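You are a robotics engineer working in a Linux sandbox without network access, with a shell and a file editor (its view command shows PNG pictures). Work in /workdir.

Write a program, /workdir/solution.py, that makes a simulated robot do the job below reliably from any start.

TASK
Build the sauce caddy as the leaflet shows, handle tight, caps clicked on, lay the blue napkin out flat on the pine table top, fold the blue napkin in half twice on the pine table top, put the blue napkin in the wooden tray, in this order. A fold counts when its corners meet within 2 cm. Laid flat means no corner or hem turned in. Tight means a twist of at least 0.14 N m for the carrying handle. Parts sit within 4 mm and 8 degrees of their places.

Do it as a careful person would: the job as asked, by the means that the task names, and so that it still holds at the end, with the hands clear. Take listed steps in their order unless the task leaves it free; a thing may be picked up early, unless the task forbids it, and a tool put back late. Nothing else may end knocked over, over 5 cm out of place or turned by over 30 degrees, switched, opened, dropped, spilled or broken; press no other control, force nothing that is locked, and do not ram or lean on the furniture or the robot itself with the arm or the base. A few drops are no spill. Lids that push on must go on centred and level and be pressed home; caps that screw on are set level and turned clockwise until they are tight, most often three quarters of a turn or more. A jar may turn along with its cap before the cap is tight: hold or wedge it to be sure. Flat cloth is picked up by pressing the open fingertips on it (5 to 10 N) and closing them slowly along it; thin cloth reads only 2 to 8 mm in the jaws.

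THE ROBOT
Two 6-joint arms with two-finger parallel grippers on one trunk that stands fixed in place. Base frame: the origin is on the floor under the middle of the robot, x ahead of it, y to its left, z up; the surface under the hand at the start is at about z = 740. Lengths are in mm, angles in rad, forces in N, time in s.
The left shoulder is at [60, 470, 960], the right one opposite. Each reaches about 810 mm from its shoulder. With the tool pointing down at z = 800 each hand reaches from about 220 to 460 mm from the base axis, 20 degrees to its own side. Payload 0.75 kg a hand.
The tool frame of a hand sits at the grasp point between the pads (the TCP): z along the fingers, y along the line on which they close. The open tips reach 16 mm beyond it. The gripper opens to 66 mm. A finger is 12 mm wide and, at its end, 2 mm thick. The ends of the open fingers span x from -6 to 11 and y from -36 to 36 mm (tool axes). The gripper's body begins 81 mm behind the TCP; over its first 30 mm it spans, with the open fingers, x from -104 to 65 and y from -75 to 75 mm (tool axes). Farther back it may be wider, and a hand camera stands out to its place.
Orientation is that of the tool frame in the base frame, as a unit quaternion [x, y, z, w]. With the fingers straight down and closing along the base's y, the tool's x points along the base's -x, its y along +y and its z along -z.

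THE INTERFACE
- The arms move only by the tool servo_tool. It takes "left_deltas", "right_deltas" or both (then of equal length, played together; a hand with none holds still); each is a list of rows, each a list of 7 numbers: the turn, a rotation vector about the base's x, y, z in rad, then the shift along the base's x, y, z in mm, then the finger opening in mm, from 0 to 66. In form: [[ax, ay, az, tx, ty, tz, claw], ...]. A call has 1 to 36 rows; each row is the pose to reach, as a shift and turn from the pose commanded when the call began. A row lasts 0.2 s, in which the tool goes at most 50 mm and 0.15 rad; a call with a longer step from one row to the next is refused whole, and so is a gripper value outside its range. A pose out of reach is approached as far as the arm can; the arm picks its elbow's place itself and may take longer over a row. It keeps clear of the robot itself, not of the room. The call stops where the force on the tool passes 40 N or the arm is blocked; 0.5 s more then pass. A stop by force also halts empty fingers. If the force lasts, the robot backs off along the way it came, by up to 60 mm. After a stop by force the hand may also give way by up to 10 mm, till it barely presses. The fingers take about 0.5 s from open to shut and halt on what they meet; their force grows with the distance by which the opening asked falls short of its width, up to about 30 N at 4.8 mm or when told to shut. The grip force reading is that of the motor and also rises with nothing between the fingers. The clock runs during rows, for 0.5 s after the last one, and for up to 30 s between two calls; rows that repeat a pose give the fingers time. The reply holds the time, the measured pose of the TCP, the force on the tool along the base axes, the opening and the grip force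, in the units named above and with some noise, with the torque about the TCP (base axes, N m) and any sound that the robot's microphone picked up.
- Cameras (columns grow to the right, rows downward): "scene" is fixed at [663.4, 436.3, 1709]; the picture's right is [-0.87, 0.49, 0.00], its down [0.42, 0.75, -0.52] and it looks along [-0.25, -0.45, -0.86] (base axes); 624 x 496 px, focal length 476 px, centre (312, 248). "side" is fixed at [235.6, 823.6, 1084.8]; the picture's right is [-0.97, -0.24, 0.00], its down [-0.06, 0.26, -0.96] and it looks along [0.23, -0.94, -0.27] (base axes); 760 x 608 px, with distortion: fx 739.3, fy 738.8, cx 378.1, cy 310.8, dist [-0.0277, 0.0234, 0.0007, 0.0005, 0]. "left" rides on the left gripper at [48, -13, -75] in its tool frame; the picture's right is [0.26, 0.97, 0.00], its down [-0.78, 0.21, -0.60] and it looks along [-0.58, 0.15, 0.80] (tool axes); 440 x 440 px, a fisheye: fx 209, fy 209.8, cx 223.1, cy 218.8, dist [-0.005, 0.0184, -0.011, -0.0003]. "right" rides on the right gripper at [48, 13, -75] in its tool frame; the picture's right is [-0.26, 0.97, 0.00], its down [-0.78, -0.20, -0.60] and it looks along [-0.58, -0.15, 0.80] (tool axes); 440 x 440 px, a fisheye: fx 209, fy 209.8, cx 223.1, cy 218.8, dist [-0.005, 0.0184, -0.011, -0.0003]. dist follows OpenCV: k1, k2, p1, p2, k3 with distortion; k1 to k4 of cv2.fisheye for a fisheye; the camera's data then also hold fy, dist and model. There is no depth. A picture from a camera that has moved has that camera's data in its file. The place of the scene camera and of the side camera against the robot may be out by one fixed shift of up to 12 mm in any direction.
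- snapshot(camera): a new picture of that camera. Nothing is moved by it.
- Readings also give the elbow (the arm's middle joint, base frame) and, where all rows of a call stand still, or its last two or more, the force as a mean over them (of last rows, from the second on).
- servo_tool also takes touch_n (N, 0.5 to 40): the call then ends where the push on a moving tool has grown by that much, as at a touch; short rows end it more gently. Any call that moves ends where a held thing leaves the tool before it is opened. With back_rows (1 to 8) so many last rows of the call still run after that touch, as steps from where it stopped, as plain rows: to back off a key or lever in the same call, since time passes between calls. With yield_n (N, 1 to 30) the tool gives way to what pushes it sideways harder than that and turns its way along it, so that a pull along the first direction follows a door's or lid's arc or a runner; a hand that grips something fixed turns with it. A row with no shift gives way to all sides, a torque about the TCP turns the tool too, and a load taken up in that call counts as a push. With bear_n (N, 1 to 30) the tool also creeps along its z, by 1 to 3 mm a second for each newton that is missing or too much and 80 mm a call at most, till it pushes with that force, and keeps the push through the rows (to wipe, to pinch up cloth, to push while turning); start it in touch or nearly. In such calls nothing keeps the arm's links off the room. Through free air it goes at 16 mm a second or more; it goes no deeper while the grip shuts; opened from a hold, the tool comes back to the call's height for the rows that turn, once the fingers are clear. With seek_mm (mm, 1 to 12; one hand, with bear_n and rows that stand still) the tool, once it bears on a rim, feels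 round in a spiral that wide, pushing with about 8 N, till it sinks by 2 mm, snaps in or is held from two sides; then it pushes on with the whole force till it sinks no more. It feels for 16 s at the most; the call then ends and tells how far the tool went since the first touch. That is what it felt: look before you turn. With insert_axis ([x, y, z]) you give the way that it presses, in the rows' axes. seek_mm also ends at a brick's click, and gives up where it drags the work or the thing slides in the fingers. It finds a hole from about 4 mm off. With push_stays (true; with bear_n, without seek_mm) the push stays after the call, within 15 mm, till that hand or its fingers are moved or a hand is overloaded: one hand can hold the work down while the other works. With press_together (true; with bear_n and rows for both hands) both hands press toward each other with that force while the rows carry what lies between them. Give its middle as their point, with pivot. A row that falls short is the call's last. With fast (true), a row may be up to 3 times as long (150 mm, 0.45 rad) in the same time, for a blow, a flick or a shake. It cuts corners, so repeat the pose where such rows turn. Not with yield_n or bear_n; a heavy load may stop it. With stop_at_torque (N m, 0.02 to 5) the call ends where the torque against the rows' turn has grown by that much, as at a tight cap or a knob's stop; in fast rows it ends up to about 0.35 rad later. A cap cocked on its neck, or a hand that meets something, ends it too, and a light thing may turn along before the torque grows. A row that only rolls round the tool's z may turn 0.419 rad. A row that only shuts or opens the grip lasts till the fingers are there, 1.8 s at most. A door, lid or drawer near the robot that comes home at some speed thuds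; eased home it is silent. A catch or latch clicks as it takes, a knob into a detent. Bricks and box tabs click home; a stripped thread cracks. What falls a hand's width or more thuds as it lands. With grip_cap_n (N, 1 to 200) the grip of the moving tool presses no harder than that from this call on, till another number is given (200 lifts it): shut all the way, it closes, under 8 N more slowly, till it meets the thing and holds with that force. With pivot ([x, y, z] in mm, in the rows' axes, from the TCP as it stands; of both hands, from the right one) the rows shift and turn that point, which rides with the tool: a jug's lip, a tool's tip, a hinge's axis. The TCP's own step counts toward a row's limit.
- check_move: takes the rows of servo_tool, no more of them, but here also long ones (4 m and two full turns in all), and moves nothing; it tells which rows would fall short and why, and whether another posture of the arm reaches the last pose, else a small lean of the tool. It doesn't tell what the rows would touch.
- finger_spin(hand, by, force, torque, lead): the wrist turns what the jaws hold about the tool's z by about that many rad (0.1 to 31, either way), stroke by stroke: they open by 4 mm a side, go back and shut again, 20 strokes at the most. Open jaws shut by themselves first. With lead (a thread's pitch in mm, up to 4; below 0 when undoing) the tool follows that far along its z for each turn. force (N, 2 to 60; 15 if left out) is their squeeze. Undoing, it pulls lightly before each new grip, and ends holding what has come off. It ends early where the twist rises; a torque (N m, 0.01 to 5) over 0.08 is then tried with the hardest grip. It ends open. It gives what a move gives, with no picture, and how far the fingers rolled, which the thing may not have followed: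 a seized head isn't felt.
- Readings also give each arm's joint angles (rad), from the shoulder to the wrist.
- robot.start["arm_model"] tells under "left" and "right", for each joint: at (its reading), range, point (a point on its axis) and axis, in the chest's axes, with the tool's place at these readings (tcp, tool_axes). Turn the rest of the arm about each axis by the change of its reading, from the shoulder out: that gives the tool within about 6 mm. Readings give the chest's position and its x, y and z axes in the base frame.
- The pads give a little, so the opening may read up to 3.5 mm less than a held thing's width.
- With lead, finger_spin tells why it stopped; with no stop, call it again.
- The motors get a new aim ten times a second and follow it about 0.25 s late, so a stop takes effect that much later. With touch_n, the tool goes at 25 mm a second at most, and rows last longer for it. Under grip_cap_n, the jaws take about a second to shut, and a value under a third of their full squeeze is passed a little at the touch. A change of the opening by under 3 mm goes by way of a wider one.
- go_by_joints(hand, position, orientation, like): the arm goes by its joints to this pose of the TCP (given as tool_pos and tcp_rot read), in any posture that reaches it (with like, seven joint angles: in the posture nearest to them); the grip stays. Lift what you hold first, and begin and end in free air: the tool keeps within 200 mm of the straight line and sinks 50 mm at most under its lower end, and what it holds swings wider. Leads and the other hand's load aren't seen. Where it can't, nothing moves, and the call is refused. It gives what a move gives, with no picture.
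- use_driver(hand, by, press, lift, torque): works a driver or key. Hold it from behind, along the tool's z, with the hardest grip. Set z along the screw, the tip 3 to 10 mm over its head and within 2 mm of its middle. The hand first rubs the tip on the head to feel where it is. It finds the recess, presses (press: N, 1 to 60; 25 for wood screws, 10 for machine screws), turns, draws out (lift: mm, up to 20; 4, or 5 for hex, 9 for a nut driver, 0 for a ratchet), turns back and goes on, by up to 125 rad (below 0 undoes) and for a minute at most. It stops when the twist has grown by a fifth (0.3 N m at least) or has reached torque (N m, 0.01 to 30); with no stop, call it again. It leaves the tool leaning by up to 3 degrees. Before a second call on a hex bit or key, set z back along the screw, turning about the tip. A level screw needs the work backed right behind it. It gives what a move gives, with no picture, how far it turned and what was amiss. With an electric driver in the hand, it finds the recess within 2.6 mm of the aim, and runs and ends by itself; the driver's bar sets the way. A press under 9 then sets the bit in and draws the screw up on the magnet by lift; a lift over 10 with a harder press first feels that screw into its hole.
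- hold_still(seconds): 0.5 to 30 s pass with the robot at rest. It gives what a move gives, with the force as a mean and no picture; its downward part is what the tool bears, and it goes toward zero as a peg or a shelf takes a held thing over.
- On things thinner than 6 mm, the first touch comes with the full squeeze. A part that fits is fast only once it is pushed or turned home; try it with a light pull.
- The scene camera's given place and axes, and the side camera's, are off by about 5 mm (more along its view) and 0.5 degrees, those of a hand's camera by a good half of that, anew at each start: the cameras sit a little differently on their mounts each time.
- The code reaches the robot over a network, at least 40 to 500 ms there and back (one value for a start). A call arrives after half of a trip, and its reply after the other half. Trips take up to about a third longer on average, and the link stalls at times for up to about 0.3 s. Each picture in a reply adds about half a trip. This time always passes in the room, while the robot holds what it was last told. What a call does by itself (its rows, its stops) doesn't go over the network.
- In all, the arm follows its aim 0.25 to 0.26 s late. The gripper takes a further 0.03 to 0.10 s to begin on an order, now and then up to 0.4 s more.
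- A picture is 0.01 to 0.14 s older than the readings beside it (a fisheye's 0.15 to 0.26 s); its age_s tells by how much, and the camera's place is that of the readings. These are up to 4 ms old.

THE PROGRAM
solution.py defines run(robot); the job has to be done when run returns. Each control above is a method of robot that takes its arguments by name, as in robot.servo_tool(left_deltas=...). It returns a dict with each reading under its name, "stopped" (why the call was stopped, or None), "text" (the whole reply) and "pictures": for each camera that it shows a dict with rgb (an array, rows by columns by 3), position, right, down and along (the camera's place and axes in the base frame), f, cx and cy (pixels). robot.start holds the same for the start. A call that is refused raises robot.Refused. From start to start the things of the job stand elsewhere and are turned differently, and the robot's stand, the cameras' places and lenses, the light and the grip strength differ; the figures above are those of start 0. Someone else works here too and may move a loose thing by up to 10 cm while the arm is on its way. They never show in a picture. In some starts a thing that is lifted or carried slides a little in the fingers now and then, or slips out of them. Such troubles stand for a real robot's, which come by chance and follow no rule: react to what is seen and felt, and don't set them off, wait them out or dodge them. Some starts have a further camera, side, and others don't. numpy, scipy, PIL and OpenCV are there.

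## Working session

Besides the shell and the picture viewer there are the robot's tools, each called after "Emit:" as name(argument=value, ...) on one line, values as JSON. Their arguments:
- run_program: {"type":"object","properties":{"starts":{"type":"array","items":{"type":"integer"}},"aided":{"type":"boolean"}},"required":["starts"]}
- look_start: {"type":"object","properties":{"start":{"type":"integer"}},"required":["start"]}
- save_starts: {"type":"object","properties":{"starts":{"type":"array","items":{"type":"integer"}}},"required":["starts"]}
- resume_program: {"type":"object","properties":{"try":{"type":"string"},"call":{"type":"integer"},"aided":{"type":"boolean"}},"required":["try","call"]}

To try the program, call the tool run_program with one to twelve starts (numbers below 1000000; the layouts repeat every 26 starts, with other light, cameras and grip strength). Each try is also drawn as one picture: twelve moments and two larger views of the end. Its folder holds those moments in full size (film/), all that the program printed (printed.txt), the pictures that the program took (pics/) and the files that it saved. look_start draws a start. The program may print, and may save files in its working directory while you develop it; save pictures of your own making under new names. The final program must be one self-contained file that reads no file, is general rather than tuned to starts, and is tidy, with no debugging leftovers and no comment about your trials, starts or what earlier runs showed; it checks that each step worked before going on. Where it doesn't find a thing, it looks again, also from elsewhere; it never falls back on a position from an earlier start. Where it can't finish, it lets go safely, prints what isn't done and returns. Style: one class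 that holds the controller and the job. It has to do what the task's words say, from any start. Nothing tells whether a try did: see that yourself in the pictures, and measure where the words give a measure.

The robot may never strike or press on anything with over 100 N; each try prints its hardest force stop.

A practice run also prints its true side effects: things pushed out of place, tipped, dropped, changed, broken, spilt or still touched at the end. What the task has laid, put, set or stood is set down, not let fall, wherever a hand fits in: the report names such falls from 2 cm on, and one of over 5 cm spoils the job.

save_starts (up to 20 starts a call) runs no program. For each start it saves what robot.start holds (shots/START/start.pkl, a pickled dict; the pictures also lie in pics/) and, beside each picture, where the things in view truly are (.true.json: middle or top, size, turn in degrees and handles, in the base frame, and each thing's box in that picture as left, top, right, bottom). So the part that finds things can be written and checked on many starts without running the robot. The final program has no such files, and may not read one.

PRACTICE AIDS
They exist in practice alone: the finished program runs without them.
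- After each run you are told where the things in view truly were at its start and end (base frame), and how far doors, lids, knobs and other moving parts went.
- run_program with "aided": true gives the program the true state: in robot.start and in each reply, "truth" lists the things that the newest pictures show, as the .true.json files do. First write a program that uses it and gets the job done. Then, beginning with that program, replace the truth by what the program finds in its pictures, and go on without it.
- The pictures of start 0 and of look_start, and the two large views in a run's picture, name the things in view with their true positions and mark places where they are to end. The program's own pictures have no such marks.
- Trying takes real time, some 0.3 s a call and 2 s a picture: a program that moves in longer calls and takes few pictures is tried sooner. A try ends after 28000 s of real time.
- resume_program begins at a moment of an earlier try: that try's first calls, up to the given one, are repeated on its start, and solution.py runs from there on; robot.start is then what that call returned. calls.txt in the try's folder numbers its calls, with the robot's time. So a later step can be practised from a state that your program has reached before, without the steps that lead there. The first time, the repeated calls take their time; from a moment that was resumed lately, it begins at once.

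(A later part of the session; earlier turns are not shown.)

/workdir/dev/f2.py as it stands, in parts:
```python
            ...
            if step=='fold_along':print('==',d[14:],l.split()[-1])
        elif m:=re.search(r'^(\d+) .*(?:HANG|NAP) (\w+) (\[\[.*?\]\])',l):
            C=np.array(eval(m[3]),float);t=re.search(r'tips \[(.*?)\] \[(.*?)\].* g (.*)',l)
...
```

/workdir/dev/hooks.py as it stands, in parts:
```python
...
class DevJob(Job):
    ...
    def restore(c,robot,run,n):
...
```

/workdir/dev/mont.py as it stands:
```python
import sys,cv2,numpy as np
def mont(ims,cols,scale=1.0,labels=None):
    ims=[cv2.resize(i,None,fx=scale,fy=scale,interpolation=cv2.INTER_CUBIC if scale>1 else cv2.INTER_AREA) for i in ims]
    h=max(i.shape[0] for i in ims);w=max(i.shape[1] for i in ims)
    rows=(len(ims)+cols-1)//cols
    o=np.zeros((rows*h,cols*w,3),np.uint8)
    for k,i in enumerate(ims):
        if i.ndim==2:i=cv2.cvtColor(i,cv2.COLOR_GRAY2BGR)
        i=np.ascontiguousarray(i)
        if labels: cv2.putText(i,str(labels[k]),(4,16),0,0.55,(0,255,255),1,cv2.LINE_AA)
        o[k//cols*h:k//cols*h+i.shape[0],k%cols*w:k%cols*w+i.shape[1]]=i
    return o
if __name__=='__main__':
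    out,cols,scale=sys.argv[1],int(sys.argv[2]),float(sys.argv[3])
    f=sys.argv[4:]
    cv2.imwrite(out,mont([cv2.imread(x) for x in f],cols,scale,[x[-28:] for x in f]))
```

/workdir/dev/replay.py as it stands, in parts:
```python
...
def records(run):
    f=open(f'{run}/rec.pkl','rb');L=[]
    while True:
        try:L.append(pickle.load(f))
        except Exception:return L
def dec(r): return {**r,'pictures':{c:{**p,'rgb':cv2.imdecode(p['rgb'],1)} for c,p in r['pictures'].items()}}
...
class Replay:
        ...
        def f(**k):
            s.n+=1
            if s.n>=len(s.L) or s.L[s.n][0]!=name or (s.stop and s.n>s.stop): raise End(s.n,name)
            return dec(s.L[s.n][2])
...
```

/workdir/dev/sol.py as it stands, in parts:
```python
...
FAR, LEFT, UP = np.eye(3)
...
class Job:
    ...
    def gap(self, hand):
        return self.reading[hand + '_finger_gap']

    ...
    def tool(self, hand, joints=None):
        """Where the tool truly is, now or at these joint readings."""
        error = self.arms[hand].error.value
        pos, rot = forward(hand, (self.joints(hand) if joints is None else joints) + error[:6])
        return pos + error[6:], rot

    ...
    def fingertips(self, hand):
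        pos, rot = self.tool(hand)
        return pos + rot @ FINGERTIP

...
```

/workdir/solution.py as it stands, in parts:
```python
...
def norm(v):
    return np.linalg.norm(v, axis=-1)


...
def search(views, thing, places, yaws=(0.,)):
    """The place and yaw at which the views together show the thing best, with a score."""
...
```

```bash
cd /workdir/dev; cat src_bak*/85_napkin.py | grep -E -A1 "^    def " | grep -E '"""' | sort | uniq -c | sort -k1n | cut -c1-150; for r in ../runs/0[5-9]*; do n=${r:8:3}; [ "$n" != "$p" ] && echo -n "$n: " && grep -h "^BODY=" $r/solution.py | grep -o -i -E "(middle|drape|mid)[a-z_]*" | sort -u | tr '\n' ' ' ; p=$n; done; echo; for s in 29 35 41 51; do grep -A14 "> shake_out" ../runs/094_start$s/log.txt | grep -E "NIP|= trail|AIM" | tail -9 | cut -c1-120; done
```

```text
      1         """Brings the hands to just above their spots; gives their views from there."""
      1         """Costs and poses for pinching up a ridge at a spot, the best first."""
      1         """Costs and poses for setting the fingertips on a spot, the best first."""
      1         """Folds the far hem onto the near one, then the right end onto the left; gives the corners."""
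      1         """Folds the far hem onto the near one, with both hands."""
      1         """Folds the right end onto the left one."""
      1         """Lays the napkin's one hem on the other, which faces this way."""
      1         """Leads the fingertips of one hand or both along ways of (point, rotation)."""
      1         """Lets the cloth hang taut between both hands, and lays it out toward the robot."""
      1         """Moves both hands as one, so that the middle between their fingertips follows a way."""
      1         """Pinches a hem up, with each hand at its offset from the middle."""
      1         """Pinches the cloth up at these spots, from just above; tells whether all hands hold it."""
      1         """Pins the cloth with one finger of each hand, strokes a corner flat with the other, and pulls it into place."""
      1         """Sets both fingers of each hand on the cloth, bearing alike, and shuts them on what lies between."""
      1         """Takes the folded napkin by its back, lifts it over the tray's rim and lays it out within."""
      1         """Takes the napkin up by the middles of its flanks, so that its halves hang together, and lays it down."""
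      1         """The cost of pinching these spots, one for each hand named, and the poses for it."""
      1         """The napkin's corners if it lies neatly folded to this length, else None."""
      1         """Touches down with each finger in turn, and finds the slant at which both will bear alike."""
      2         """Brings the fingertips over corners that stand up, and presses these flat."""
      2         """Close views of corners from their open side, one for each hand named."""
      2         """Lays one hem on the other, setting it down short by as much as it will then roll out."""
      2         """Pinches up a lip of the hem, with each hand at an offset from its corner."""
      2         """Pins the cloth with one finger of each hand, and strokes a corner flat with the other."""
      2         """Pins the cloth with one finger, and strokes the corner flat with the other, at both ends of a hem."""
      2         """Rucks all layers of the cloth up between the fingers, stroke by stroke, and shuts them on the ruck."""
      2         """Stretches the napkin along both diagonals and strokes its corners out."""
      2         """Strokes the corners of a hem flat, though they be turned in, and pulls it toward the bench."""
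      2         """Takes the far corners up and turns them over onto the near ones, letting go at this height."""
      2         """Takes the near corners up, lays half of the cloth out, and the other half back over it."""
      2         """Takes the strip's far end up, with both its layers, and turns it over onto the near end."""
      3         """Fits corners of the cloth to what the cameras see; gives the views."""
      3         """Lays the far corners on the near ones."""
      3         """Pinches the cloth up from just above; tells whether all the hands hold it."""
      3         """Pinches the cloth up; a hand that misses it tries again at another slant."""
      3         """Presses the fingertips on the cloth, level, and shuts or opens them along it."""
      3         """Sets both fingers of each hand on the cloth, bearing alike, and shuts them on all its layers."""
      3         """Smooths the near hem and the far one, until the napkin lies on the bench; gives its outline then."""
      4         """Gathers the cloth up along its middle, so that it hangs in two halves, and lays it down so."""
      4         """Lets go of corners that were turned over, and brushes their curled tips out along these vectors."""
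      4         """Spreads the cloth by the ends of what looks most like a hem; tells whether there was one."""
      4         """Takes the far corners up and turns them over onto the near ones."""
      4         """Takes the folded napkin up by its four corners, and lays it out along a diagonal of the tray."""
      4         """Takes the near corners up, draws the cloth out away from the robot, and half of it back."""
      5         """The least awkward way to over the tray and down into it, for cloth that hangs facing this way."""
      6         """Takes the folded napkin by its closed corner and draws it, low, over a corner of the tray."""
      7         """Pins the cloth with one finger, and strokes its corner flat with the other."""
      8         """Fits corners of the cloth to what the cameras see; gives the least share of edge found in place."""
      8         """Takes the folded napkin by its back and draws it, low, over the tray's rim."""
     13         """Pinches the cloth up; a hand that misses it tries again, wider and at another slant."""
     14         """Draws the hands apart until the cloth between them is taut."""
     15         """Spreads the cloth by the ends of what looks most like a hem; tells whether that was done."""
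     16         """Presses the fingertips on the cloth, level, shuts them along it and lifts a little."""
     17         """Corrects the spots by what each hand sees from just above; tells whether the cloth is there."""
     17         """Slides the napkin round by a quarter turn under the fingertips."""
     18         """Costs and poses for setting the fingertips on a spot and turning afterward, the best first."""
     18         """Goes from step to step as each is seen to have worked, and back if the napkin is upset."""
     18         """Sets down whatever the hands hold, and takes them out of the way."""
     18         """Tells whether a step could be done; if not, says why and frees the hands."""
     18         """The napkin's outline if it lies wholly in the tray, else None."""
     19         """Brings the hands to just above their spots; tells whether they can get there."""
     19         """Leads fingertips along ways of (point, rotation); tells whether all got there with cloth."""
     19         """Lets the cloth hang taut between both hands; lays it out toward the robot, or away at -1."""
     19         """Lowers whatever cloth a hand still holds onto the table, and lets go of it."""
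     19         """Measures the tray anew; gives the views of it."""
     19         """Raises the cloth with both hands and brings them side by side, leaning apart as need be."""
     19         """Takes the napkin up and lays it out anew until it lies flat; gives its corners."""
     19         """The cost of getting at one spot or two, and which hand is to take which."""
     19         """The cost of getting at these spots, one for each hand named, and the poses for it."""
     19         """The middle of a free patch of table, within reach of both hands, to spread the napkin on."""
     19         """The tool's rotation, were it to point straight down."""
     19         """Trails the cloth by a corner that sticks far out."""
     20         """A view in which the arms and the caddy are masked."""
     20         """Lets the cloth hang from one hand, and draws it out along the table."""
     20         """The napkin's outline, as the fixed camera and both hands see it from above."""
     20         """The tool's pose with its fingertips at a point, leaning out as far as reach demands."""
050: 051: 053: 054: 055: 056: 057: 058: 059: 060: 061: 062: 063: 064: 065: 066: 067: 068: mid 069: mid 070: mid 071: mid 072: mid 073: mid 074: 075: 076: 077: 078: 079: 080: 081: 082: 083: 084: 085: 086: 087: 088: 089: 090: 091: 092: 093: 094: 
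312 t644 AIM right [6.8 2.4 0. ] -4.2 dip 0.03 30.0 12.0
318 t654 NIP [(0.006, 30.0, False)]
320 t656 AIM right [-0.  -9.2  0. ] 8.9 dip 0.05 37.0 12.0
577 t1150 AIM left [1.8 3.  0. ] -0.2 dip 0.03 30.0 40
583 t1160 NIP [(0.006, 30.0, True)]
587 t1176 = trail True gaps 1.2 65.8
605 t1209 AIM left [-4.7  0.6  0. ] -0.4 dip 0.03 30.0 12.0
611 t1224 NIP [(0.006, 30.0, True)]
615 t1240 = trail True gaps 1.7 65.8
283 t561 AIM left [5.5 9.2 0. ] -10.6 dip 0.03 30.0 12.0
289 t576 NIP [(0.006, 30.0, True)]
293 t590 = trail True gaps 2.0 66.1
609 t1201 AIM left [ 4.  -4.8  0. ] 6.2 dip 0.03 30.0 40
615 t1211 NIP [(0.006, 30.0, False)]
617 t1213 AIM left [ 22.6 -24.6   0. ] 33.0 dip 0.05 37.0 40
626 t1230 AIM left [-1.9 -2.1  0. ] -2.9 dip 0.03 30.0 12.0
633 t1242 NIP [(0.006, 30.0, False)]
635 t1244 AIM left [0.4 1.6 0. ] 1.5 dip 0.05 37.0 12.0
537 t1102 AIM right [2.1 1.7 0. ] -0.8 dip 0.02 30.0 40
543 t1112 NIP [(0.006, 30.0, False)]
545 t1115 AIM right [  4.  -21.5   0. ] 21.4 dip 0.04 37.0 40
567 t1168 AIM right [-2.3 -0.4  0. ] -1.1 dip 0.03 30.0 12.0
573 t1180 NIP [(0.006, 30.0, True)]
577 t1196 = trail True gaps 66.0 2.2
587 t1219 AIM right [-0.8 -5.9  0. ] -5.8 dip 0.03 30.0 12.0
594 t1233 NIP [(0.006, 30.0, True)]
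598 t1249 = trail True gaps 66.0 2.4
579 t1213 AIM left [-5.7  3.1  0. ] -6.3 dip 0.03 30.0 40
585 t1223 NIP [(0.006, 30.0, False)]
587 t1225 AIM left [ 14.3 -11.8   0. ] 18.5 dip 0.05 37.0 40
619 t1300 AIM left [-0.4 -7.1  0. ] -5.1 dip 0.03 30.0 12.0
625 t1311 NIP [(0.006, 30.0, True)]
629 t1326 = trail True gaps 1.5 66.4
643 t1350 AIM left [-5.6 -4.4  0. ] -6.6 dip 0.03 30.0 12.0
649 t1366 NIP [(0.006, 30.0, True)]
653 t1381 = trail True gaps 2.3 66.4
```

```bash
cd /workdir/dev; grep -l -E "along its middle|middles of its flanks" src_bak*/85_napkin.py; for n in 066 067 068 069 070 071 072 073 074 075 076 077 078; do d=$(ls -d ../runs/${n}_* | head -1); echo "$n: $(ls -d ../runs/${n}_* | wc -l) $(grep -c -E 'along its middle|middles of its flanks' $d/solution.py)"; done; f=$(grep -l -E "along its middle" src_bak*/85_napkin.py | sort -V | tail -1); echo $f; grep -B1 -A42 "along its middle" $f
```

```text
src_bak10/85_napkin.py
src_bak11/85_napkin.py
src_bak13/85_napkin.py
src_bak5/85_napkin.py
src_bak9/85_napkin.py
066: 1 0
067: 1 0
068: 1 0
069: 1 0
070: 1 0
071: 1 0
072: 1 0
073: 1 0
074: 1 1
075: 1 1
076: 1 1
077: 12 1
078: 1 1
src_bak13/85_napkin.py
    def fold_along(self, corners):
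        """Gathers the cloth up along its middle, so that it hangs in two halves, and lays it down so."""
        def ways(*stations):
            return {hand: [(self.bench + (x, SIDE[hand] * self.span() / 2, z), rot_y(lean) @ rot)
                           for x, z, lean in stations] for hand, rot in rots.items()}

        if np.ptp(corners[:, 1]) > np.ptp(corners[:, 0]):
            self.swivel(corners)
            corners = quadrangle(self.view_napkin())
        spots = {hand: waist_spot(corners, SIDE[hand]) for hand in HANDS}
        if not (self.hover(spots) and self.gather(spots)):
            return False
        rots = {hand: rot_z(-bearing(spot.across)) @ spot.rot for hand, spot in spots.items()}
        if not (self.lift(HANDS, 120, .5) and self.lead(ways((-60, 145, 0), (-130, 140, .1)), .5, rest=2)):
            return False
        self.hang('hung')
        if P['taut']:
            self.tauten()
        if not self.lead(ways((-125, 120, .3), (-60, 75, .6), (5, 26, .65), (22, 13, .6)), .4):
            return False
        self.hang('down')
        self.slide_fingers(HANDS, 30., dict.fromkeys(HANDS, np.r_[0, 0, 0, -FAR / 2]))
        self.lead({hand: [(self.fingertips(hand) + (x, 0, z), self.tool(hand)[1]) for x, z in ((P['wipe'], 8), (P['wipe'], 100))]
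                   for hand in HANDS}, .4)
        self.hang('off')
        self.napkin = self.bench
        return True

    def swivel(self, corners):
        """Slides the napkin round by a quarter turn under the fingertips."""
        spots = {hand: press_spot(inside(corner_of(corners, FAR * SIDE[hand], LEFT * SIDE[hand]), 25, 30))
                 for hand in HANDS}
        if not self.hover(spots):
            return
        self.touch_down(spots, 3)
        start = (corners.mean(0), corner_of(corners, FAR, LEFT).rot)
        way = between(start, (at_height(self.bench, start[0][2]), rot_z(np.pi / 2)), 4)
        self.lead({hand: [compose(pose, compose(invert(start), (self.fingertips(hand), self.upright(hand))))
                          for pose in way] for hand in HANDS}, .4, **bearing_down(3))
        self.hang('swivelled')
        self.lift(HANDS, 80)
        self.napkin = self.bench

    def carry_to_tray(self, corners):
```

```bash
cd /workdir/dev; grep -A28 "def gather" src_bak13/85_napkin.py; grep -A12 "def waist_spot" src_bak13/25_cloth.py; for n in 074 075 076 077 078 079 080 081 082 083 084 085; do for d in ../runs/${n}_*; do grep -q "along its middle" $d/solution.py && awk -v d=${d:8} '/STEP|> fold/{on=($0~/along/)} on&&/HANG (hung|down|off)/{s=$0; sub(/ tips.*span/," span",s); sub(/.*HANG /,"",s); sub(/Fy.* g/"*/,"g",s); print d,s}' $d/log.txt 2>/dev/null; done; done | head -5; python3 - <<'E'
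import glob,re,numpy as np
for n in range(74,88):
  for d in sorted(glob.glob(f'/workdir/runs/{n:03d}_*')):
    if 'along its middle' not in open(d+'/solution.py').read():continue
    o='';on=False
    for l in open(d+'/log.txt'):
        if m:=re.search(r'(?:HANG|NAP) (\w+) (\[\[.*?\]\])',l):
            C=np.array(eval(m[2]),float);D=np.sort(np.linalg.norm(C[:,None]-C,axis=2),1)
            if m[1]=='hung':o+=' | pre %d'%pre+' g'+l.split(' g')[-1].strip();on=True
            if on:o+=' %s %d'%(m[1],D.max())+(str((C-C.min(0)).astype(int).tolist()).replace(' ','') if m[1] in('hung','off') else '')
            if m[1]=='off':on=False
            if m[1]=='view':pre=D[:,1].max()
    if o:print(d[14:],o)
E
```

```text
    def gather(self, spots):
        """Rucks all layers of the cloth up between the fingers, stroke by stroke, and shuts them on the ruck."""
        for gap in P['rucks']:
            self.touch_down(spots, P['force'])
            for _ in range(4):
                axes = {hand: np.cross(UP, self.tool(hand)[1][:, 1]) for hand in spots}
                moments = {hand: axis * (axis @ self.reading[hand + '_moment']) for hand, axis in axes.items()}
                self.say('MOM', [norm(m).round(2) for m in moments.values()])
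                if max(map(norm, moments.values())) < .2:
                    break
                self.send({hand: [(np.zeros(3), turn(moment / WRIST_STIFFNESS))] * 3 for hand, moment in moments.items()},
                          **bearing_down(P['force']))
            self.say('LANDED', {hand: [*(self.fingertips(hand) - spot.pos).round(1).tolist(), round(float(dip_of(spot, self.tool(hand)[1])), 3)] for hand, spot in spots.items()})
            self.hang('landed')
            for hand, spot in spots.items():
                spot.rot = turn(np.cross(spot.across, UP) * (dip_of(spot, self.tool(hand)[1]) - dip_of(spot, spot.rot))) @ spot.rot
            self.slide_fingers(spots, gap)
            self.hang('shut')
            if gap:
                self.lift(spots, 30, .4)
                for hand, spot in spots.items():
                    self.arms[hand].gap = spot.width
                self.stay(spots, 3)
                self.hang('open')
        return self.lift(spots, 25, .3)

    def fold_across(self, corners):
        """Takes the near corners up, draws the cloth out away from the robot, and half of it back."""
        def ways(*stations):
def waist_spot(corners, side):
    """Where to set the open fingers astride the cloth's middle, on its left (1) or right (-1) side."""
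    near, far = [corner_of(corners, hem, LEFT * side).pos for hem in (-FAR, FAR)]
    along = unit(far - near)
    return gather_spot((near + far) / 2 - along * 3 + np.cross(along, UP) * side * P['in'], along)


def bearing_down(force):
    return dict(bear_n=force, insert_axis=[0, 0, -1])


P = dict(depth=12., sdip=-.02, drift=.65, narrow=12, share=.4, anchor=.4, nip=(-5., 22., 11), taut=0, wipe=30, rucks=(24., 0.), force=20,
         bite=(15, 42.), **{'in': 20})
078_start216  | pre 47 g2.5 2.7 hung 44[[24,0,0],[18,16,30],[0,35,12],[16,0,32]] taut 43 down 44 off 42[[0,8,0],[29,12,0],[3,34,3],[28,0,2]] | pre 26 g66.1 2.5 hung 203[[0,6,0],[31,0,4],[41,12,199],[38,12,135]] over 227 down 186 laid 198 tray 198
079_start112  | pre 27 g2.5 1.9 hung 88[[5,54,22],[0,77,0],[19,0,40],[7,2,42]] taut 88 down 100 off 99[[18,59,1],[0,88,10],[46,0,0],[43,4,8]] | pre 35 g65.9 1.7 hung 108[[9,45,0],[0,82,12],[89,25,38],[20,0,51]] over 211 down 199 laid 204 tray 204
079_start138  | pre 13 g3.3 3.0 hung 295[[12,0,9],[11,2,8],[0,291,7],[10,295,0]] down 295 off 292[[0,0,13],[0,2,14],[4,291,9],[3,292,0]] | pre 9 g66.0 8.7 hung 99[[14,0,0],[0,8,17],[1,73,66],[29,75,49]] over 93 down 91 laid 90 tray 90
079_start164  | pre 21 g2.2 2.2 hung 105[[37,94,0],[28,0,47],[0,6,41],[5,56,19]] taut 105 down 110 off 113[[0,102,0],[50,0,0],[29,5,0],[2,76,14]] | pre 29 g65.5 2.5 hung 110[[18,74,0],[34,0,81],[0,0,74],[0,53,29]] over 110 down 108 laid 109 tray 109
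079_start190  | pre 11 g2.8 2.6 hung 45[[23,4,14],[30,2,23],[0,0,14],[4,31,0]] down 45 off 46[[24,6,0],[42,14,2],[18,0,0],[0,33,0]] | pre 36 g66.0 2.5 hung 48[[33,0,32],[36,11,28],[0,26,29],[8,27,0]] over 49 down 42 laid 45 tray 45
079_start242  | pre 9 g2.3 2.9 hung 32[[27,11,0],[27,0,16],[0,3,16],[6,4,13]] down 19 off 19[[0,6,0],[19,3,0],[17,1,8],[15,0,7]] | pre 17 g66.0 8.7 hung 103[[43,15,5],[76,9,70],[53,0,83],[0,11,0]] over 236 down 269 laid 270 tray 270
079_start34  | pre 16 g65.9 1.7 hung 175[[56,0,0],[52,15,7],[0,160,11],[21,171,13]] over 76 down 71 laid 73 tray 73
079_start8  | pre 15 g2.2 3.4 hung 45[[41,0,5],[45,13,9],[0,14,1],[11,21,0]] taut 40 down 20 off 21[[2,0,0],[17,1,0],[0,7,10],[0,13,5]] | pre 15 g66.2 4.3 hung 31[[19,0,5],[23,10,14],[0,23,3],[4,27,0]] over 29 down 41 laid 43 tray 43
079_start86  | pre 47 g2.6 2.8 hung 93[[0,80,0],[23,23,31],[29,0,39],[10,65,58]] down 104 off 101[[0,83,4],[45,28,10],[58,0,2],[27,81,0]]
080_start112  | pre 36 g2.4 3.4 hung 32[[0,11,3],[17,24,22],[20,0,0],[3,24,11]] down 35 off 34[[0,11,10],[25,29,1],[6,0,0],[8,24,8]] | pre 19 g65.6 3.1 hung 20[[0,0,17],[9,4,0],[11,1,0],[0,7,9]] over 21 down 22 laid 26 tray 26 smoothed 25 tray 25
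080_start138  | pre 37 g2.3 2.6 hung 75[[43,13,0],[36,52,4],[0,0,45],[23,6,12]] down 57 off 57[[0,16,0],[34,57,0],[39,0,9],[11,6,0]] | pre 53 g65.8 2.3 hung 241[[40,43,225],[0,0,0],[51,17,235],[53,32,218]] over 246 down 219 laid 219 tray 219
080_start164  | pre 13 g2.8 3.3 hung 55[[51,0,1],[53,8,16],[0,13,6],[3,25,0]] down 89 off 90[[9,0,3],[77,60,0],[1,21,5],[0,25,2]] | pre 84 g65.7 1.2 hung 251[[43,35,245],[0,0,0],[99,74,84],[80,70,66]] over 317 down 158 laid 158 tray 158
080_start190  | pre 8 g2.9 2.9 hung 37[[24,0,14],[7,24,13],[0,25,0],[8,1,16]] down 47 off 43[[30,0,0],[17,29,0],[0,31,4],[14,12,3]] | pre 20 g65.7 3.3 hung 37[[15,0,0],[8,21,10],[0,23,25],[13,15,6]] over 37 down 36 laid 41 tray 41 smoothed 32 tray 32
080_start216  | pre 19 g2.4 3.2 hung 35[[35,0,16],[23,28,19],[0,4,14],[14,11,0]] down 48 off 47[[17,0,0],[47,17,1],[16,5,10],[0,11,0]] | pre 34 g66.0 2.2 hung 263[[0,0,0],[26,12,7],[69,72,244],[67,82,233]] over 247 down 204 laid 226 tray 226 smoothed 229 tray 229
080_start242  | pre 6 g2.7 2.9 hung 51[[25,0,28],[24,0,35],[0,3,37],[16,35,0]] down 53 off 54[[31,3,2],[41,0,4],[33,1,8],[0,35,0]] | pre 44 g65.5 2.5 hung 266[[0,3,0],[13,0,5],[76,57,250],[47,104,238]] over 262 down 245 laid 250 tray 250
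080_start294  | pre 16 g2.6 10.5 hung 64[[14,30,0],[20,13,35],[0,0,45],[2,46,0]] down 81 off 82[[26,44,0],[46,27,7],[53,0,0],[0,63,0]]
080_start34  | pre 25 g2.4 3.3 hung 41[[41,0,5],[35,1,16],[0,4,6],[20,25,0]] down 33 off 35[[12,0,0],[28,8,4],[5,4,10],[0,29,3]] | pre 26 g65.7 8.8 hung 268[[17,0,0],[26,11,10],[57,74,255],[0,30,1]] over 281 down 186 laid 192 tray 192
080_start60  | pre 17 g2.4 3.3 hung 43[[39,10,2],[33,24,11],[0,0,19],[8,13,0]] down 38 off 39[[9,18,0],[33,34,2],[13,0,3],[0,22,12]] | pre 28 g65.7 2.7 hung 247[[28,66,223],[0,0,0],[32,39,242],[23,71,224]] over 255 down 200 laid 225 tray 225
080_start86  | pre 9 g2.2 9.5 hung 76[[17,48,18],[0,63,0],[33,15,26],[4,0,43]] down 83 off 81[[23,54,0],[0,73,13],[30,11,0],[36,0,7]] | pre 32 g66.0 2.5 hung 117[[19,0,28],[0,11,0],[71,11,74],[75,0,90]] over 264 down 211 laid 241 tray 241
083_start242  | pre 6 g4.1 3.3 hung 66[[34,0,0],[41,11,6],[14,1,50],[0,51,27]] down 47 off 50[[0,9,0],[12,6,4],[41,0,6],[14,43,2]]
```

```bash
cd /workdir/dev; cat > lt.py <<'E'
from replay import *
import re
for r in sys.argv[1:]:
 for d in sorted(glob.glob(f'/workdir/runs/{int(r):03d}_start*'),key=lambda d:int(d.split('start')[1])):
    step='';L=None
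    for l in open(d+'/log.txt'):
        if m:=re.search(r'STEP (\w+)',l):step=m[1];info={}
        if step!='fold_along':continue
        if m:=re.search(r"^(\d+) .*(LANDED|SHUT) {'left': (\[.*?\])",l):info[m[2]]=eval(m[3]);info[m[2]+'n']=int(m[1])
        if m:=re.search(r'^(\d+) .*(?:HANG|NAP) (\w+) (\[\[.*?\]\])',l):
            C=np.array(eval(m[3]),float)
            if m[2]=='view':V=C;far=np.argsort(C[:,0])[2:];far=far[np.argsort(C[far,2])]
            if m[2]=='held':H=C;g=l.split(' g')[-1].strip()
            if m[2]=='up' and norm(V[far[0]]-V[far[1]])<32:
                L=L or records(d);n=info['LANDEDn'];j=DevJob.restore(Replay.__new__(Replay) if 0 else Record(start=dec(L[0][2])),d.split('/')[-1],n)
                o=''
                for k in (n,info['SHUTn']):
                    j.reading.update(L[k][2]);p,R=j.tool('left');f=j.fingertips('left');y=R[:,1]*np.sign(R[0,1]+R[1,1])
                    rel=f-V[far[0]];o+=' out %.0f lat %.0f z %.1f tilt %.2f dip %.2f F%s M%.2f|'%(rel@y+j.gap('left')/2,rel@R[:,0],f[2]-740,R[2,0],-y[2],np.round(j.reading['left_ft_force']).astype(int),np.array(j.reading['left_moment'])@np.cross(y,UP))
                print(d[15:17],d[23:].rjust(3),'LOST' if C[far,2].min()<820 else '    ',V[far[0]].astype(int)-(0,0,740),(V[far[1]]-V[far[0]]).astype(int),o,g)
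E
python3 lt.py 89 90 91 93 94
```

```text
89   8      [561  44   5] [-6 10  6]  out 12 lat -3 z 4.6 tilt -0.50 dip 0.01 F[-4  4  9] M-0.22| out -21 lat -4 z 4.7 tilt -0.51 dip 0.05 F[-1  1  9] M-0.01| 2.0 2.1
89  34      [562  47   1] [-4 -2  4]  out 6 lat -7 z 4.1 tilt -0.50 dip 0.02 F[-5  4  8] M-0.15| out -26 lat -10 z 4.4 tilt -0.52 dip 0.06 F[1 1 9] M-0.01| 1.8 2.2
89  86 LOST [562  57   1] [-6 -3  1]  out 6 lat -6 z 4.1 tilt -0.50 dip 0.02 F[-1  1 10] M-0.24| out -25 lat -7 z 4.4 tilt -0.51 dip 0.05 F[-1  2  9] M0.05| 1.8 2.0
89 112      [560  51   1] [-3 -1  7]  out 7 lat -6 z 4.3 tilt -0.49 dip 0.02 F[-3  2 10] M-0.27| out -24 lat -7 z 4.8 tilt -0.50 dip 0.05 F[0 0 8] M-0.01| 2.2 2.0
89 138      [559  50   1] [-7 -9 11]  out 3 lat -2 z 3.7 tilt -0.49 dip 0.02 F[-3  4  9] M-0.14| out -31 lat -4 z 4.4 tilt -0.50 dip 0.06 F[-1  2  9] M-0.02| 2.1 2.2
89 190 LOST [563  40   1] [-20  -6   2]  out 3 lat 2 z 3.9 tilt -0.51 dip 0.03 F[-4  4  7] M-0.20| out -29 lat -1 z 4.7 tilt -0.53 dip 0.05 F[-2  3  9] M0.03| 2.1 1.9
89 216 LOST [567  48   1] [-12  -5  11]  out 6 lat -4 z 4.3 tilt -0.51 dip 0.02 F[-5  4  9] M-0.23| out -25 lat -6 z 5.0 tilt -0.52 dip 0.05 F[-1  3 10] M0.04| 1.7 2.3
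90   8      [554 138   1] [ 6 -8  4]  out 6 lat -11 z 2.3 tilt -0.17 dip 0.04 F[-5  4  8] M0.13| out -24 lat -14 z 2.9 tilt -0.18 dip 0.08 F[ 1  0 10] M-0.00| 2.3 2.2
90  34 LOST [564 141   1] [-17 -11   6]  out 5 lat 0 z 2.2 tilt -0.16 dip 0.06 F[-8  5  9] M0.16| out -20 lat -5 z 2.8 tilt -0.18 dip 0.09 F[ 3  0 10] M0.01| 1.9 1.9
90  60      [565 138   1] [-8 -5  6]  out 6 lat -5 z 1.9 tilt -0.17 dip 0.04 F[-6  4 10] M0.13| out -25 lat -5 z 2.7 tilt -0.18 dip 0.07 F[1 1 9] M-0.04| 2.4 1.9
90  86      [563 136   1] [-16 -14  18]  out 9 lat -2 z 2.0 tilt -0.16 dip 0.06 F[-8  4  9] M0.17| out -15 lat -7 z 2.5 tilt -0.18 dip 0.08 F[ 1  1 10] M0.00| 2.3 1.8
90 112 LOST [550 127   4] [ 0 20  4]  out 22 lat 5 z 2.6 tilt -0.15 dip 0.04 F[-6  3  9] M0.20| out -9 lat 3 z 3.0 tilt -0.16 dip 0.07 F[0 1 8] M0.03| 1.9 2.0
90 138      [560 143   2] [-3 -3  9]  out 7 lat -1 z 2.3 tilt -0.15 dip 0.06 F[-8  4  8] M0.13| out -18 lat -6 z 2.8 tilt -0.18 dip 0.09 F[ 2  0 10] M0.01| 1.7 1.8
90 164      [549 156   1] [-16 -12  13]  out 4 lat 0 z 1.8 tilt -0.15 dip 0.04 F[-4  2 10] M0.16| out -28 lat -5 z 2.4 tilt -0.17 dip 0.07 F[ 3  0 10] M0.02| 2.4 2.2
90 190      [560 133   3] [-17  -2   5]  out 7 lat 5 z 2.3 tilt -0.15 dip 0.06 F[-6  4  9] M0.10| out -17 lat -0 z 2.6 tilt -0.18 dip 0.08 F[ 4 -1 10] M0.02| 1.7 2.2
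90 216      [553 136   1] [ -7 -10  18]  out 7 lat -6 z 2.2 tilt -0.18 dip 0.04 F[-4  2 11] M0.18| out -25 lat -10 z 2.8 tilt -0.20 dip 0.08 F[ 4  0 11] M0.02| 2.0 2.1
90 242      [558 142   1] [2 2 0]  out 5 lat -3 z 2.5 tilt -0.15 dip 0.06 F[-7  4  7] M0.07| out -21 lat -6 z 2.7 tilt -0.17 dip 0.09 F[2 0 8] M-0.01| 2.0 2.0
90 268      [556 131   1] [ 1  1 11]  out 12 lat -0 z 1.8 tilt -0.15 dip 0.04 F[-4  2 10] M0.14| out -19 lat -5 z 2.6 tilt -0.17 dip 0.07 F[ 5 -2 10] M0.04| 2.2 1.8
90 294      [547 128   1] [-7  0 25]  out 6 lat 1 z 2.3 tilt -0.15 dip 0.06 F[-4  1  9] M0.19| out -20 lat -3 z 2.2 tilt -0.16 dip 0.09 F[ 2  0 12] M0.02| 2.2 2.0
91  34 LOST [558 141   2] [1 2 1]  out 16 lat -4 z 2.2 tilt -0.16 dip 0.05 F[-3  1 10] M0.07| out -16 lat -8 z 3.1 tilt -0.18 dip 0.07 F[ 3 -1 10] M0.03| 1.6 2.2
91  60      [550 140   1] [-2 -4  2]  out 11 lat 1 z 2.1 tilt -0.14 dip 0.05 F[-8  5  8] M0.19| out -20 lat -5 z 2.7 tilt -0.17 dip 0.09 F[ 2  0 10] M-0.00| 1.8 1.5
91 112 LOST [562 117   1] [-11  23  10]  out 25 lat 17 z 2.7 tilt -0.14 dip 0.05 F[-7  4 12] M0.15| out -4 lat 14 z 2.7 tilt -0.16 dip 0.08 F[ 4  0 10] M0.04| 1.6 1.7
91 164      [553 153   3] [-2  0  1]  out 13 lat -1 z 2.1 tilt -0.15 dip 0.05 F[-8  6  8] M0.21| out -20 lat -6 z 2.6 tilt -0.17 dip 0.09 F[ 1  2 10] M0.04| 2.0 1.5
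91 190 LOST [554 151   1] [  4 -18   0]  out 11 lat -10 z 2.5 tilt -0.16 dip 0.05 F[-3  2 10] M0.20| out -20 lat -13 z 2.6 tilt -0.17 dip 0.08 F[ 4 -2 10] M-0.01| 1.7 2.2
91 242 LOST [567 133   1] [-9 13  2]  out 12 lat 8 z 2.2 tilt -0.14 dip 0.05 F[-5  2 10] M0.18| out -16 lat 7 z 2.7 tilt -0.16 dip 0.09 F[ 3 -1  8] M0.03| 2.0 2.0
91 294 LOST [564 119   1] [-2 13 16]  out 22 lat 5 z 2.4 tilt -0.16 dip 0.05 F[-11   6   8] M0.20| out -7 lat -1 z 2.9 tilt -0.18 dip 0.08 F[3 0 9] M0.08| 1.7 1.7
93  34      [560 141   1] [ 1 -3  1]  out 5 lat -5 z 2.7 tilt -0.16 dip 0.08 F[-8  6  8] M0.18| out -23 lat -9 z 2.7 tilt -0.18 dip 0.11 F[ 0  1 10] M-0.01| 2.4 1.9
93  86 LOST [558 140   1] [ 6 -6  0]  out 9 lat -10 z 2.5 tilt -0.15 dip 0.08 F[-6  4 10] M0.18| out -17 lat -15 z 2.4 tilt -0.18 dip 0.11 F[ 2  0 10] M0.01| 1.6 1.6
93 190      [560 153   4] [ -7 -12   7]  out 4 lat 0 z 2.7 tilt -0.16 dip 0.08 F[-6  4  9] M0.23| out -26 lat -5 z 2.9 tilt -0.18 dip 0.11 F[-2  2 10] M0.02| 2.2 2.4
93 242      [562 146   4] [ -1 -17   4]  out 6 lat -3 z 2.9 tilt -0.15 dip 0.08 F[-5  4  9] M0.05| out -18 lat -6 z 2.7 tilt -0.17 dip 0.10 F[ 2  1 10] M0.01| 2.0 1.9
93 268 LOST [563 131   4] [ -7 -17  13]  out 10 lat -1 z 2.4 tilt -0.16 dip 0.06 F[-9  7 10] M0.16| out -20 lat -5 z 2.3 tilt -0.18 dip 0.19 F[-4  3  8] M0.04| 1.5 2.0
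93 294      [559 139   6] [ 0 -1  3]  out 6 lat 1 z 2.5 tilt -0.14 dip 0.08 F[-3  2 13] M0.19| out -18 lat -2 z 2.6 tilt -0.16 dip 0.11 F[3 0 8] M0.03| 2.3 2.1
94  27      [567 129   5] [ -9 -11   5]  out 9 lat 1 z 1.9 tilt -0.15 dip 0.06 F[-10   6   9] M0.13| out -20 lat -2 z 2.2 tilt -0.17 dip 0.20 F[-4  4  9] M0.01| 1.8 2.0
94  28 LOST [521 134   1] [12 17  0]  out 22 lat -2 z 0.4 tilt -0.00 dip 0.06 F[-7  5  9] M0.17| out -8 lat -5 z 0.6 tilt -0.01 dip 0.19 F[-1  3  9] M0.03| 1.7 1.4
94  29 LOST [564 134   1] [-5 10  8]  out 10 lat 6 z 3.4 tilt -0.14 dip 0.06 F[-7  5  8] M0.12| out -19 lat 4 z 3.5 tilt -0.16 dip 0.19 F[-4  4 11] M0.06| 1.2 2.0
94  30 LOST [538 139   1] [ 3 -1  0]  out 9 lat -5 z 2.3 tilt -0.16 dip 0.06 F[-5  4  9] M0.22| out -22 lat -8 z 2.7 tilt -0.17 dip 0.20 F[0 3 8] M0.02| 1.3 1.7
94  35 LOST [561 145   1] [ 4 -2  0]  out 3 lat -4 z 1.3 tilt -0.15 dip 0.06 F[-5  2  9] M0.22| out -25 lat -6 z 1.5 tilt -0.16 dip 0.19 F[-3  3  9] M0.05| 1.4 1.8
94  36      [537 139   5] [1 0 5]  out 9 lat -9 z 0.8 tilt -0.01 dip 0.06 F[-10   7   8] M0.14| out -21 lat -12 z 1.4 tilt -0.03 dip 0.20 F[0 2 9] M0.01| 2.0 2.2
94  41 LOST [549 145   3] [  5 -13   9]  out 4 lat -10 z 1.8 tilt -0.16 dip 0.06 F[-8  5  9] M0.17| out -24 lat -13 z 2.3 tilt -0.18 dip 0.19 F[-2  2 10] M-0.04| 1.8 2.1
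94  44      [544 140   1] [  0 -11   4]  out 3 lat -6 z 2.4 tilt -0.16 dip 0.06 F[-8  6  8] M0.19| out -26 lat -9 z 2.4 tilt -0.19 dip 0.19 F[-4  5  9] M0.03| 2.1 1.4
94  45 LOST [548 111   1] [18 24  6]  out 37 lat -6 z 2.6 tilt -0.19 dip 0.06 F[-9  5 11] M0.18| out 10 lat -8 z 2.7 tilt -0.21 dip 0.19 F[-3  3  9] M0.07| 1.6 1.5
```

```bash
cd /workdir/dev; python3 - <<'E'
from replay import *
L=records('/workdir/runs/094_start36');last=None
for n,(a,k,r) in enumerate(L):
    for t in r.get('truth',[]):
        if t['name']=='red squeeze bottle':
            s=(t['centre'],t.get('tilt'))
            if s!=last:print(n,round(r['t']),s)
            last=s
E
grep -n -B12 -A3 "> free_hands" ../runs/094_start51/log.txt | head -40 | cut -c1-220; sed -n '/STEP draw/,/> shake/p' ../runs/094_start41/log.txt | grep -v settle | cut -c1-200; python3 - <<'E'
import glob,cv2,numpy as np
f=[sorted(glob.glob(f'/workdir/runs/094_start{s}/top_*.png'))[-1] for s in(27,36)]+[x for x in sorted(glob.glob('/workdir/runs/094_start41/top_05*.png'))][:3]
print(f);cv2.imwrite('/workdir/v/a.png',np.hstack([cv2.imread(x)[60:-60,60:-60] for x in f]))
E
```

```text
0 0 ([378.0, 121.0, 787.0], 0)
207 504 ([378.0, 121.0, 788.0], 0)
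208 506 ([377.0, 121.0, 840.0], 0)
210 514 ([318.0, 452.0, 846.0], 0)
212 516 ([316.0, 451.0, 829.0], 0)
214 518 ([316.0, 451.0, 821.0], 0)
215 519 ([317.0, 451.0, 821.0], 0)
216 521 ([316.0, 453.0, 797.0], 0)
217 523 ([316.0, 453.0, 795.0], 0)
276 635 ([316.0, 453.0, 796.0], 0)
277 638 ([318.0, 452.0, 796.0], 1)
278 640 ([316.0, 452.0, 796.0], 0)
279 642 ([319.0, 451.0, 795.0], 0)
280 644 ([303.0, 457.0, 802.0], 25)
145-224 t496 = route (left,1.45,None) gaps 32.8 66.1
146-224 t496 > pick (left,yellow bottle,1.45)
147-226 t504   measure yellow bottle [618.9 -45.9 740. ] d [0.3 1.  0. ] axis [0. 0.] share 0.39 [T [622.0, -46.0] z[740.0, 835.0] tilt 0 yaw 141.0]
148-227 t506   settle 1 [ 1.1  1.9 -0.5] [ 0.  -0.3  0.4]
149-228 t506   measure yellow bottle [618.4 -45.5 740. ] d [-0.5  0.4 -0. ] axis [0. 0.] share 0.57 [T [622.0, -46.0] z[740.0, 835.0] tilt 0 yaw 141.0]
150-229 t507   settle 1 [0.5 1.1 0.4] [-0.1  0.3 -0. ]
151-232 t511   measure yellow bottle [616.4 -41.8 781.4] d [ 0.7 -0.4 -0.2] axis [ 0.6 -0.9] share 0.74 [T [621.0, -43.0] z[782.0, 878.0] tilt 1 yaw 141.0]
152-232 t511 = pick True gaps 23.3 66.1
153-233 t519   < servo_tool {}  ['left hand out of reach, approached as far as the arm can: row 33 (row 33: joint 5 at its end (1 is at the shoulder); short by 29.0 mm and 0.122 rad)']
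154-234 t520   < servo_tool {}  ['left hand out of reach, approached as far as the arm can: row 2 (row 2: joint 5 at its end (1 is at the shoulder); short by 14.0 mm and 0.052 rad)']
155-235 t521   < servo_tool {}  ['left hand out of reach, approached as far as the arm can: row 2 (row 2: joint 5 at its end (1 is at the shoulder); short by 14.0 mm and 0.052 rad)']
156-236 t522   < servo_tool {}  ['left hand out of reach, approached as far as the arm can: row 1 (row 1: joint 5 at its end (1 is at the shoulder); short by 3.0 mm and 0.017 rad)']
157:236 t522 > free_hands ()
158-236 t522 > set_down (left,[302.6, 372.6, 740.0])
159-239 t538   measure yellow bottle [296.2 370.2 777.7] d [-0.1 -0.3 -0.1] axis [1.  0.8] share 0.76 [T [301.0, 372.0] z[778.0, 874.0] tilt 1 yaw -108.0]
160-240 t540   settle 1 [ 0.3  0.4 -0.5] [ 0.1  0.3 -0.4]
--
269-336 t713   measure red cap [330.3 489.2 855.1] d [ 0.1  0.  -0.2] axis [0.6 0.2] share 0.63 [T [333.0, 489.0] z[855.0, 887.0] tilt 0 yaw 168.0]
270-336 t713   measure caddy [379.4 475.8 740. ] d [ 0.1 -0.1  0. ] axis [ 0. -0.] share 0.68 [T [382.0, 475.0] z[740.0, 780.0] tilt 0 yaw 29.0]
271-337 t715   settle 1 [-0.3  0.3  0.3] [ 0.1 -0.  -0.3]
272-337 t715 > lower (left,[330.4, 489.7, 834.0])
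273-338 t716 = lower -0.20 gaps 30.9 66.1
274-339 t718   < servo_tool {'bear_n': 18}  ['heard: snap']
275-339 t718   press (18, 8) {} moved [ 6.  -0.8 -4. ] F [-3.2, -1.7, 19.1] gap 30.9 load-seat [ 7.3  0.1 -2.2]
276-340 t721   press (1, 8) {} moved [-6.5 -0.1 -0.7] F [1.4, -0.1, 1.7] gap 30.4 load-seat [ 0.2 -0.  -3. ]
277-340 t721 > seated (left,red cap)
278-343 t724   measure caddy [378.9 475.8 740. ] d [-0.4  0.1  0. ] axis [ 0. -0.] share 0.75 [T [383.0, 475.0] z[740.0, 780.0] tilt 0 yaw 29.0]
279-343 t724 = seated True gaps 40.7 66.1
280-343 t724 BUILT
281:343 t724 > free_hands ()
282-343 t724 > give_up_hold ()
283-348 t732   measure tray [ 459.9 -466.2  740. ] d [-0.7  0.4  0. ] axis [ 0. -0.] share 0.96 [T [463.0, -465.0] z[740.0, 762.0] tilt 0 yaw -117.0]
284-348 t732 NAP view [[427, -45, 743], [421, -161, 743], [435, -83, 786], [474, 25, 741]] open 20 804.0 [('20', 58)]
500 t1022 STEP draw_into_tray
500 t1022 > look_at ([405.2, -315.8, 740.0],arr)
503 t1031 = look_at (right) gaps 66.0 65.4
504 t1031   measure tray [ 405.9 -317.4  740. ] d [ 0.7 -1.6  0. ] axis [ 0. -0.] share 0.89 [T [405.0, -315.0] z[740.0, 762.0] tilt 0 yaw 49.0]
504 t1031 > take ({right:rec})
504 t1031 > hover ({right:rec})
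506 t1037 = hover True gaps 66.0 49.8
507 t1037 AIM right [3.1 0.5 0. ] -2.5 dip 0.03 50.0 20.0
507 t1037 > pinch ({right:rec})
513 t1046 LANDED {'right': [4.0, 5.6, 1.3, 0.024]}
514 t1055 SHUT {'right': [-9.9, 16.3, 1.5, 0.073]}
515 t1056 = pinch True gaps 66.0 2.8
515 t1056 NIP [(0.001, 50.0, True)]
515 t1056 = take True gaps 66.0 2.8
516 t1056 HANG held [[209, 127, 748], [207, 128, 741], [220, 141, 748], [206, 124, 748]] [('10', 7), ('20', 18), ('21', 20), ('30', 4), ('31', 8), ('32', 22)] tips [ 288.  598. 1049.] [353.  61. 744.]
519 t1066 HANG rim [[301, -80, 748], [300, -77, 741], [318, -74, 748], [297, -81, 748]] [('10', 8), ('20', 18), ('21', 20), ('30', 4), ('31', 9), ('32', 22)] tips [ 287.  598. 1049.] [ 392. -197.  797
521 t1070 HANG mid [[322, -225, 782], [316, -217, 769], [335, -217, 776], [316, -230, 780]] [('10', 16), ('20', 16), ('21', 20), ('30', 8), ('31', 17), ('32', 23)] tips [ 287.  598. 1049.] [ 408. -317
523 t1073 HANG down [[334, -241, 756], [336, -235, 756], [349, -240, 753], [327, -245, 755]] [('10', 6), ('20', 15), ('21', 14), ('30', 8), ('31', 13), ('32', 23)] tips [ 287.  598. 1049.] [ 411. -390
526 t1078 HANG laid [[335, -241, 756], [336, -235, 756], [349, -239, 753], [328, -245, 755]] [('10', 6), ('20', 14), ('21', 14), ('30', 8), ('31', 13), ('32', 22)] tips [ 287.  598. 1049.] [ 409. -405
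526 t1078 > give_up_hold ()
526 t1078 > look_at ([405.9, -317.4, 740.0],arr)
528 t1081 = look_at (right) gaps 66.0 66.2
529 t1081   measure tray [ 405.9 -317.5  740. ] d [-0.  -0.1 -0. ] axis [ 0. -0.] share 0.87 [T [405.0, -315.0] z[740.0, 762.0] tilt 0 yaw 49.0]
529 t1081 NAP tray [[335, -241, 756], [336, -235, 756], [349, -239, 753], [328, -245, 755]] open 25 786.0 [('10', 6), ('20', 14), ('21', 14), ('30', 8), ('31', 13), ('32', 22)]
529 t1081    area 143 [(409, -421, 106, 2), (470, -289, 88, 3), (330, -232, 83, 5), (310, -380, 134, 2)]
533 t1088   measure tray [ 405.4 -316.7  740. ] d [-0.5  0.8 -0. ] axis [ 0. -0.] share 0.73 [T [405.0, -315.0] z[740.0, 762.0] tilt 0 yaw 49.0]
533 t1088 NAP view [[335, -241, 756], [336, -235, 756], [349, -239, 753], [328, -245, 755]] open 25 786.0 [('10', 6), ('20', 14), ('21', 14), ('30', 8), ('31', 13), ('32', 22)]
533 t1088    area 137 [(424, -399, 120, 5), (469, -291, 91, 3), (340, -241, 104, 4), (292, -345, 113, 2)]
533 t1088 UNTIDY 24.5 0.06 [144. 149. 123. 147.]
533 t1088 > shake_out (rec)
['/workdir/runs/094_start27/top_0531.png', '/workdir/runs/094_start36/top_0563.png', '/workdir/runs/094_start41/top_0500.png', '/workdir/runs/094_start41/top_0529.png', '/workdir/runs/094_start41/top_0533.png']
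```

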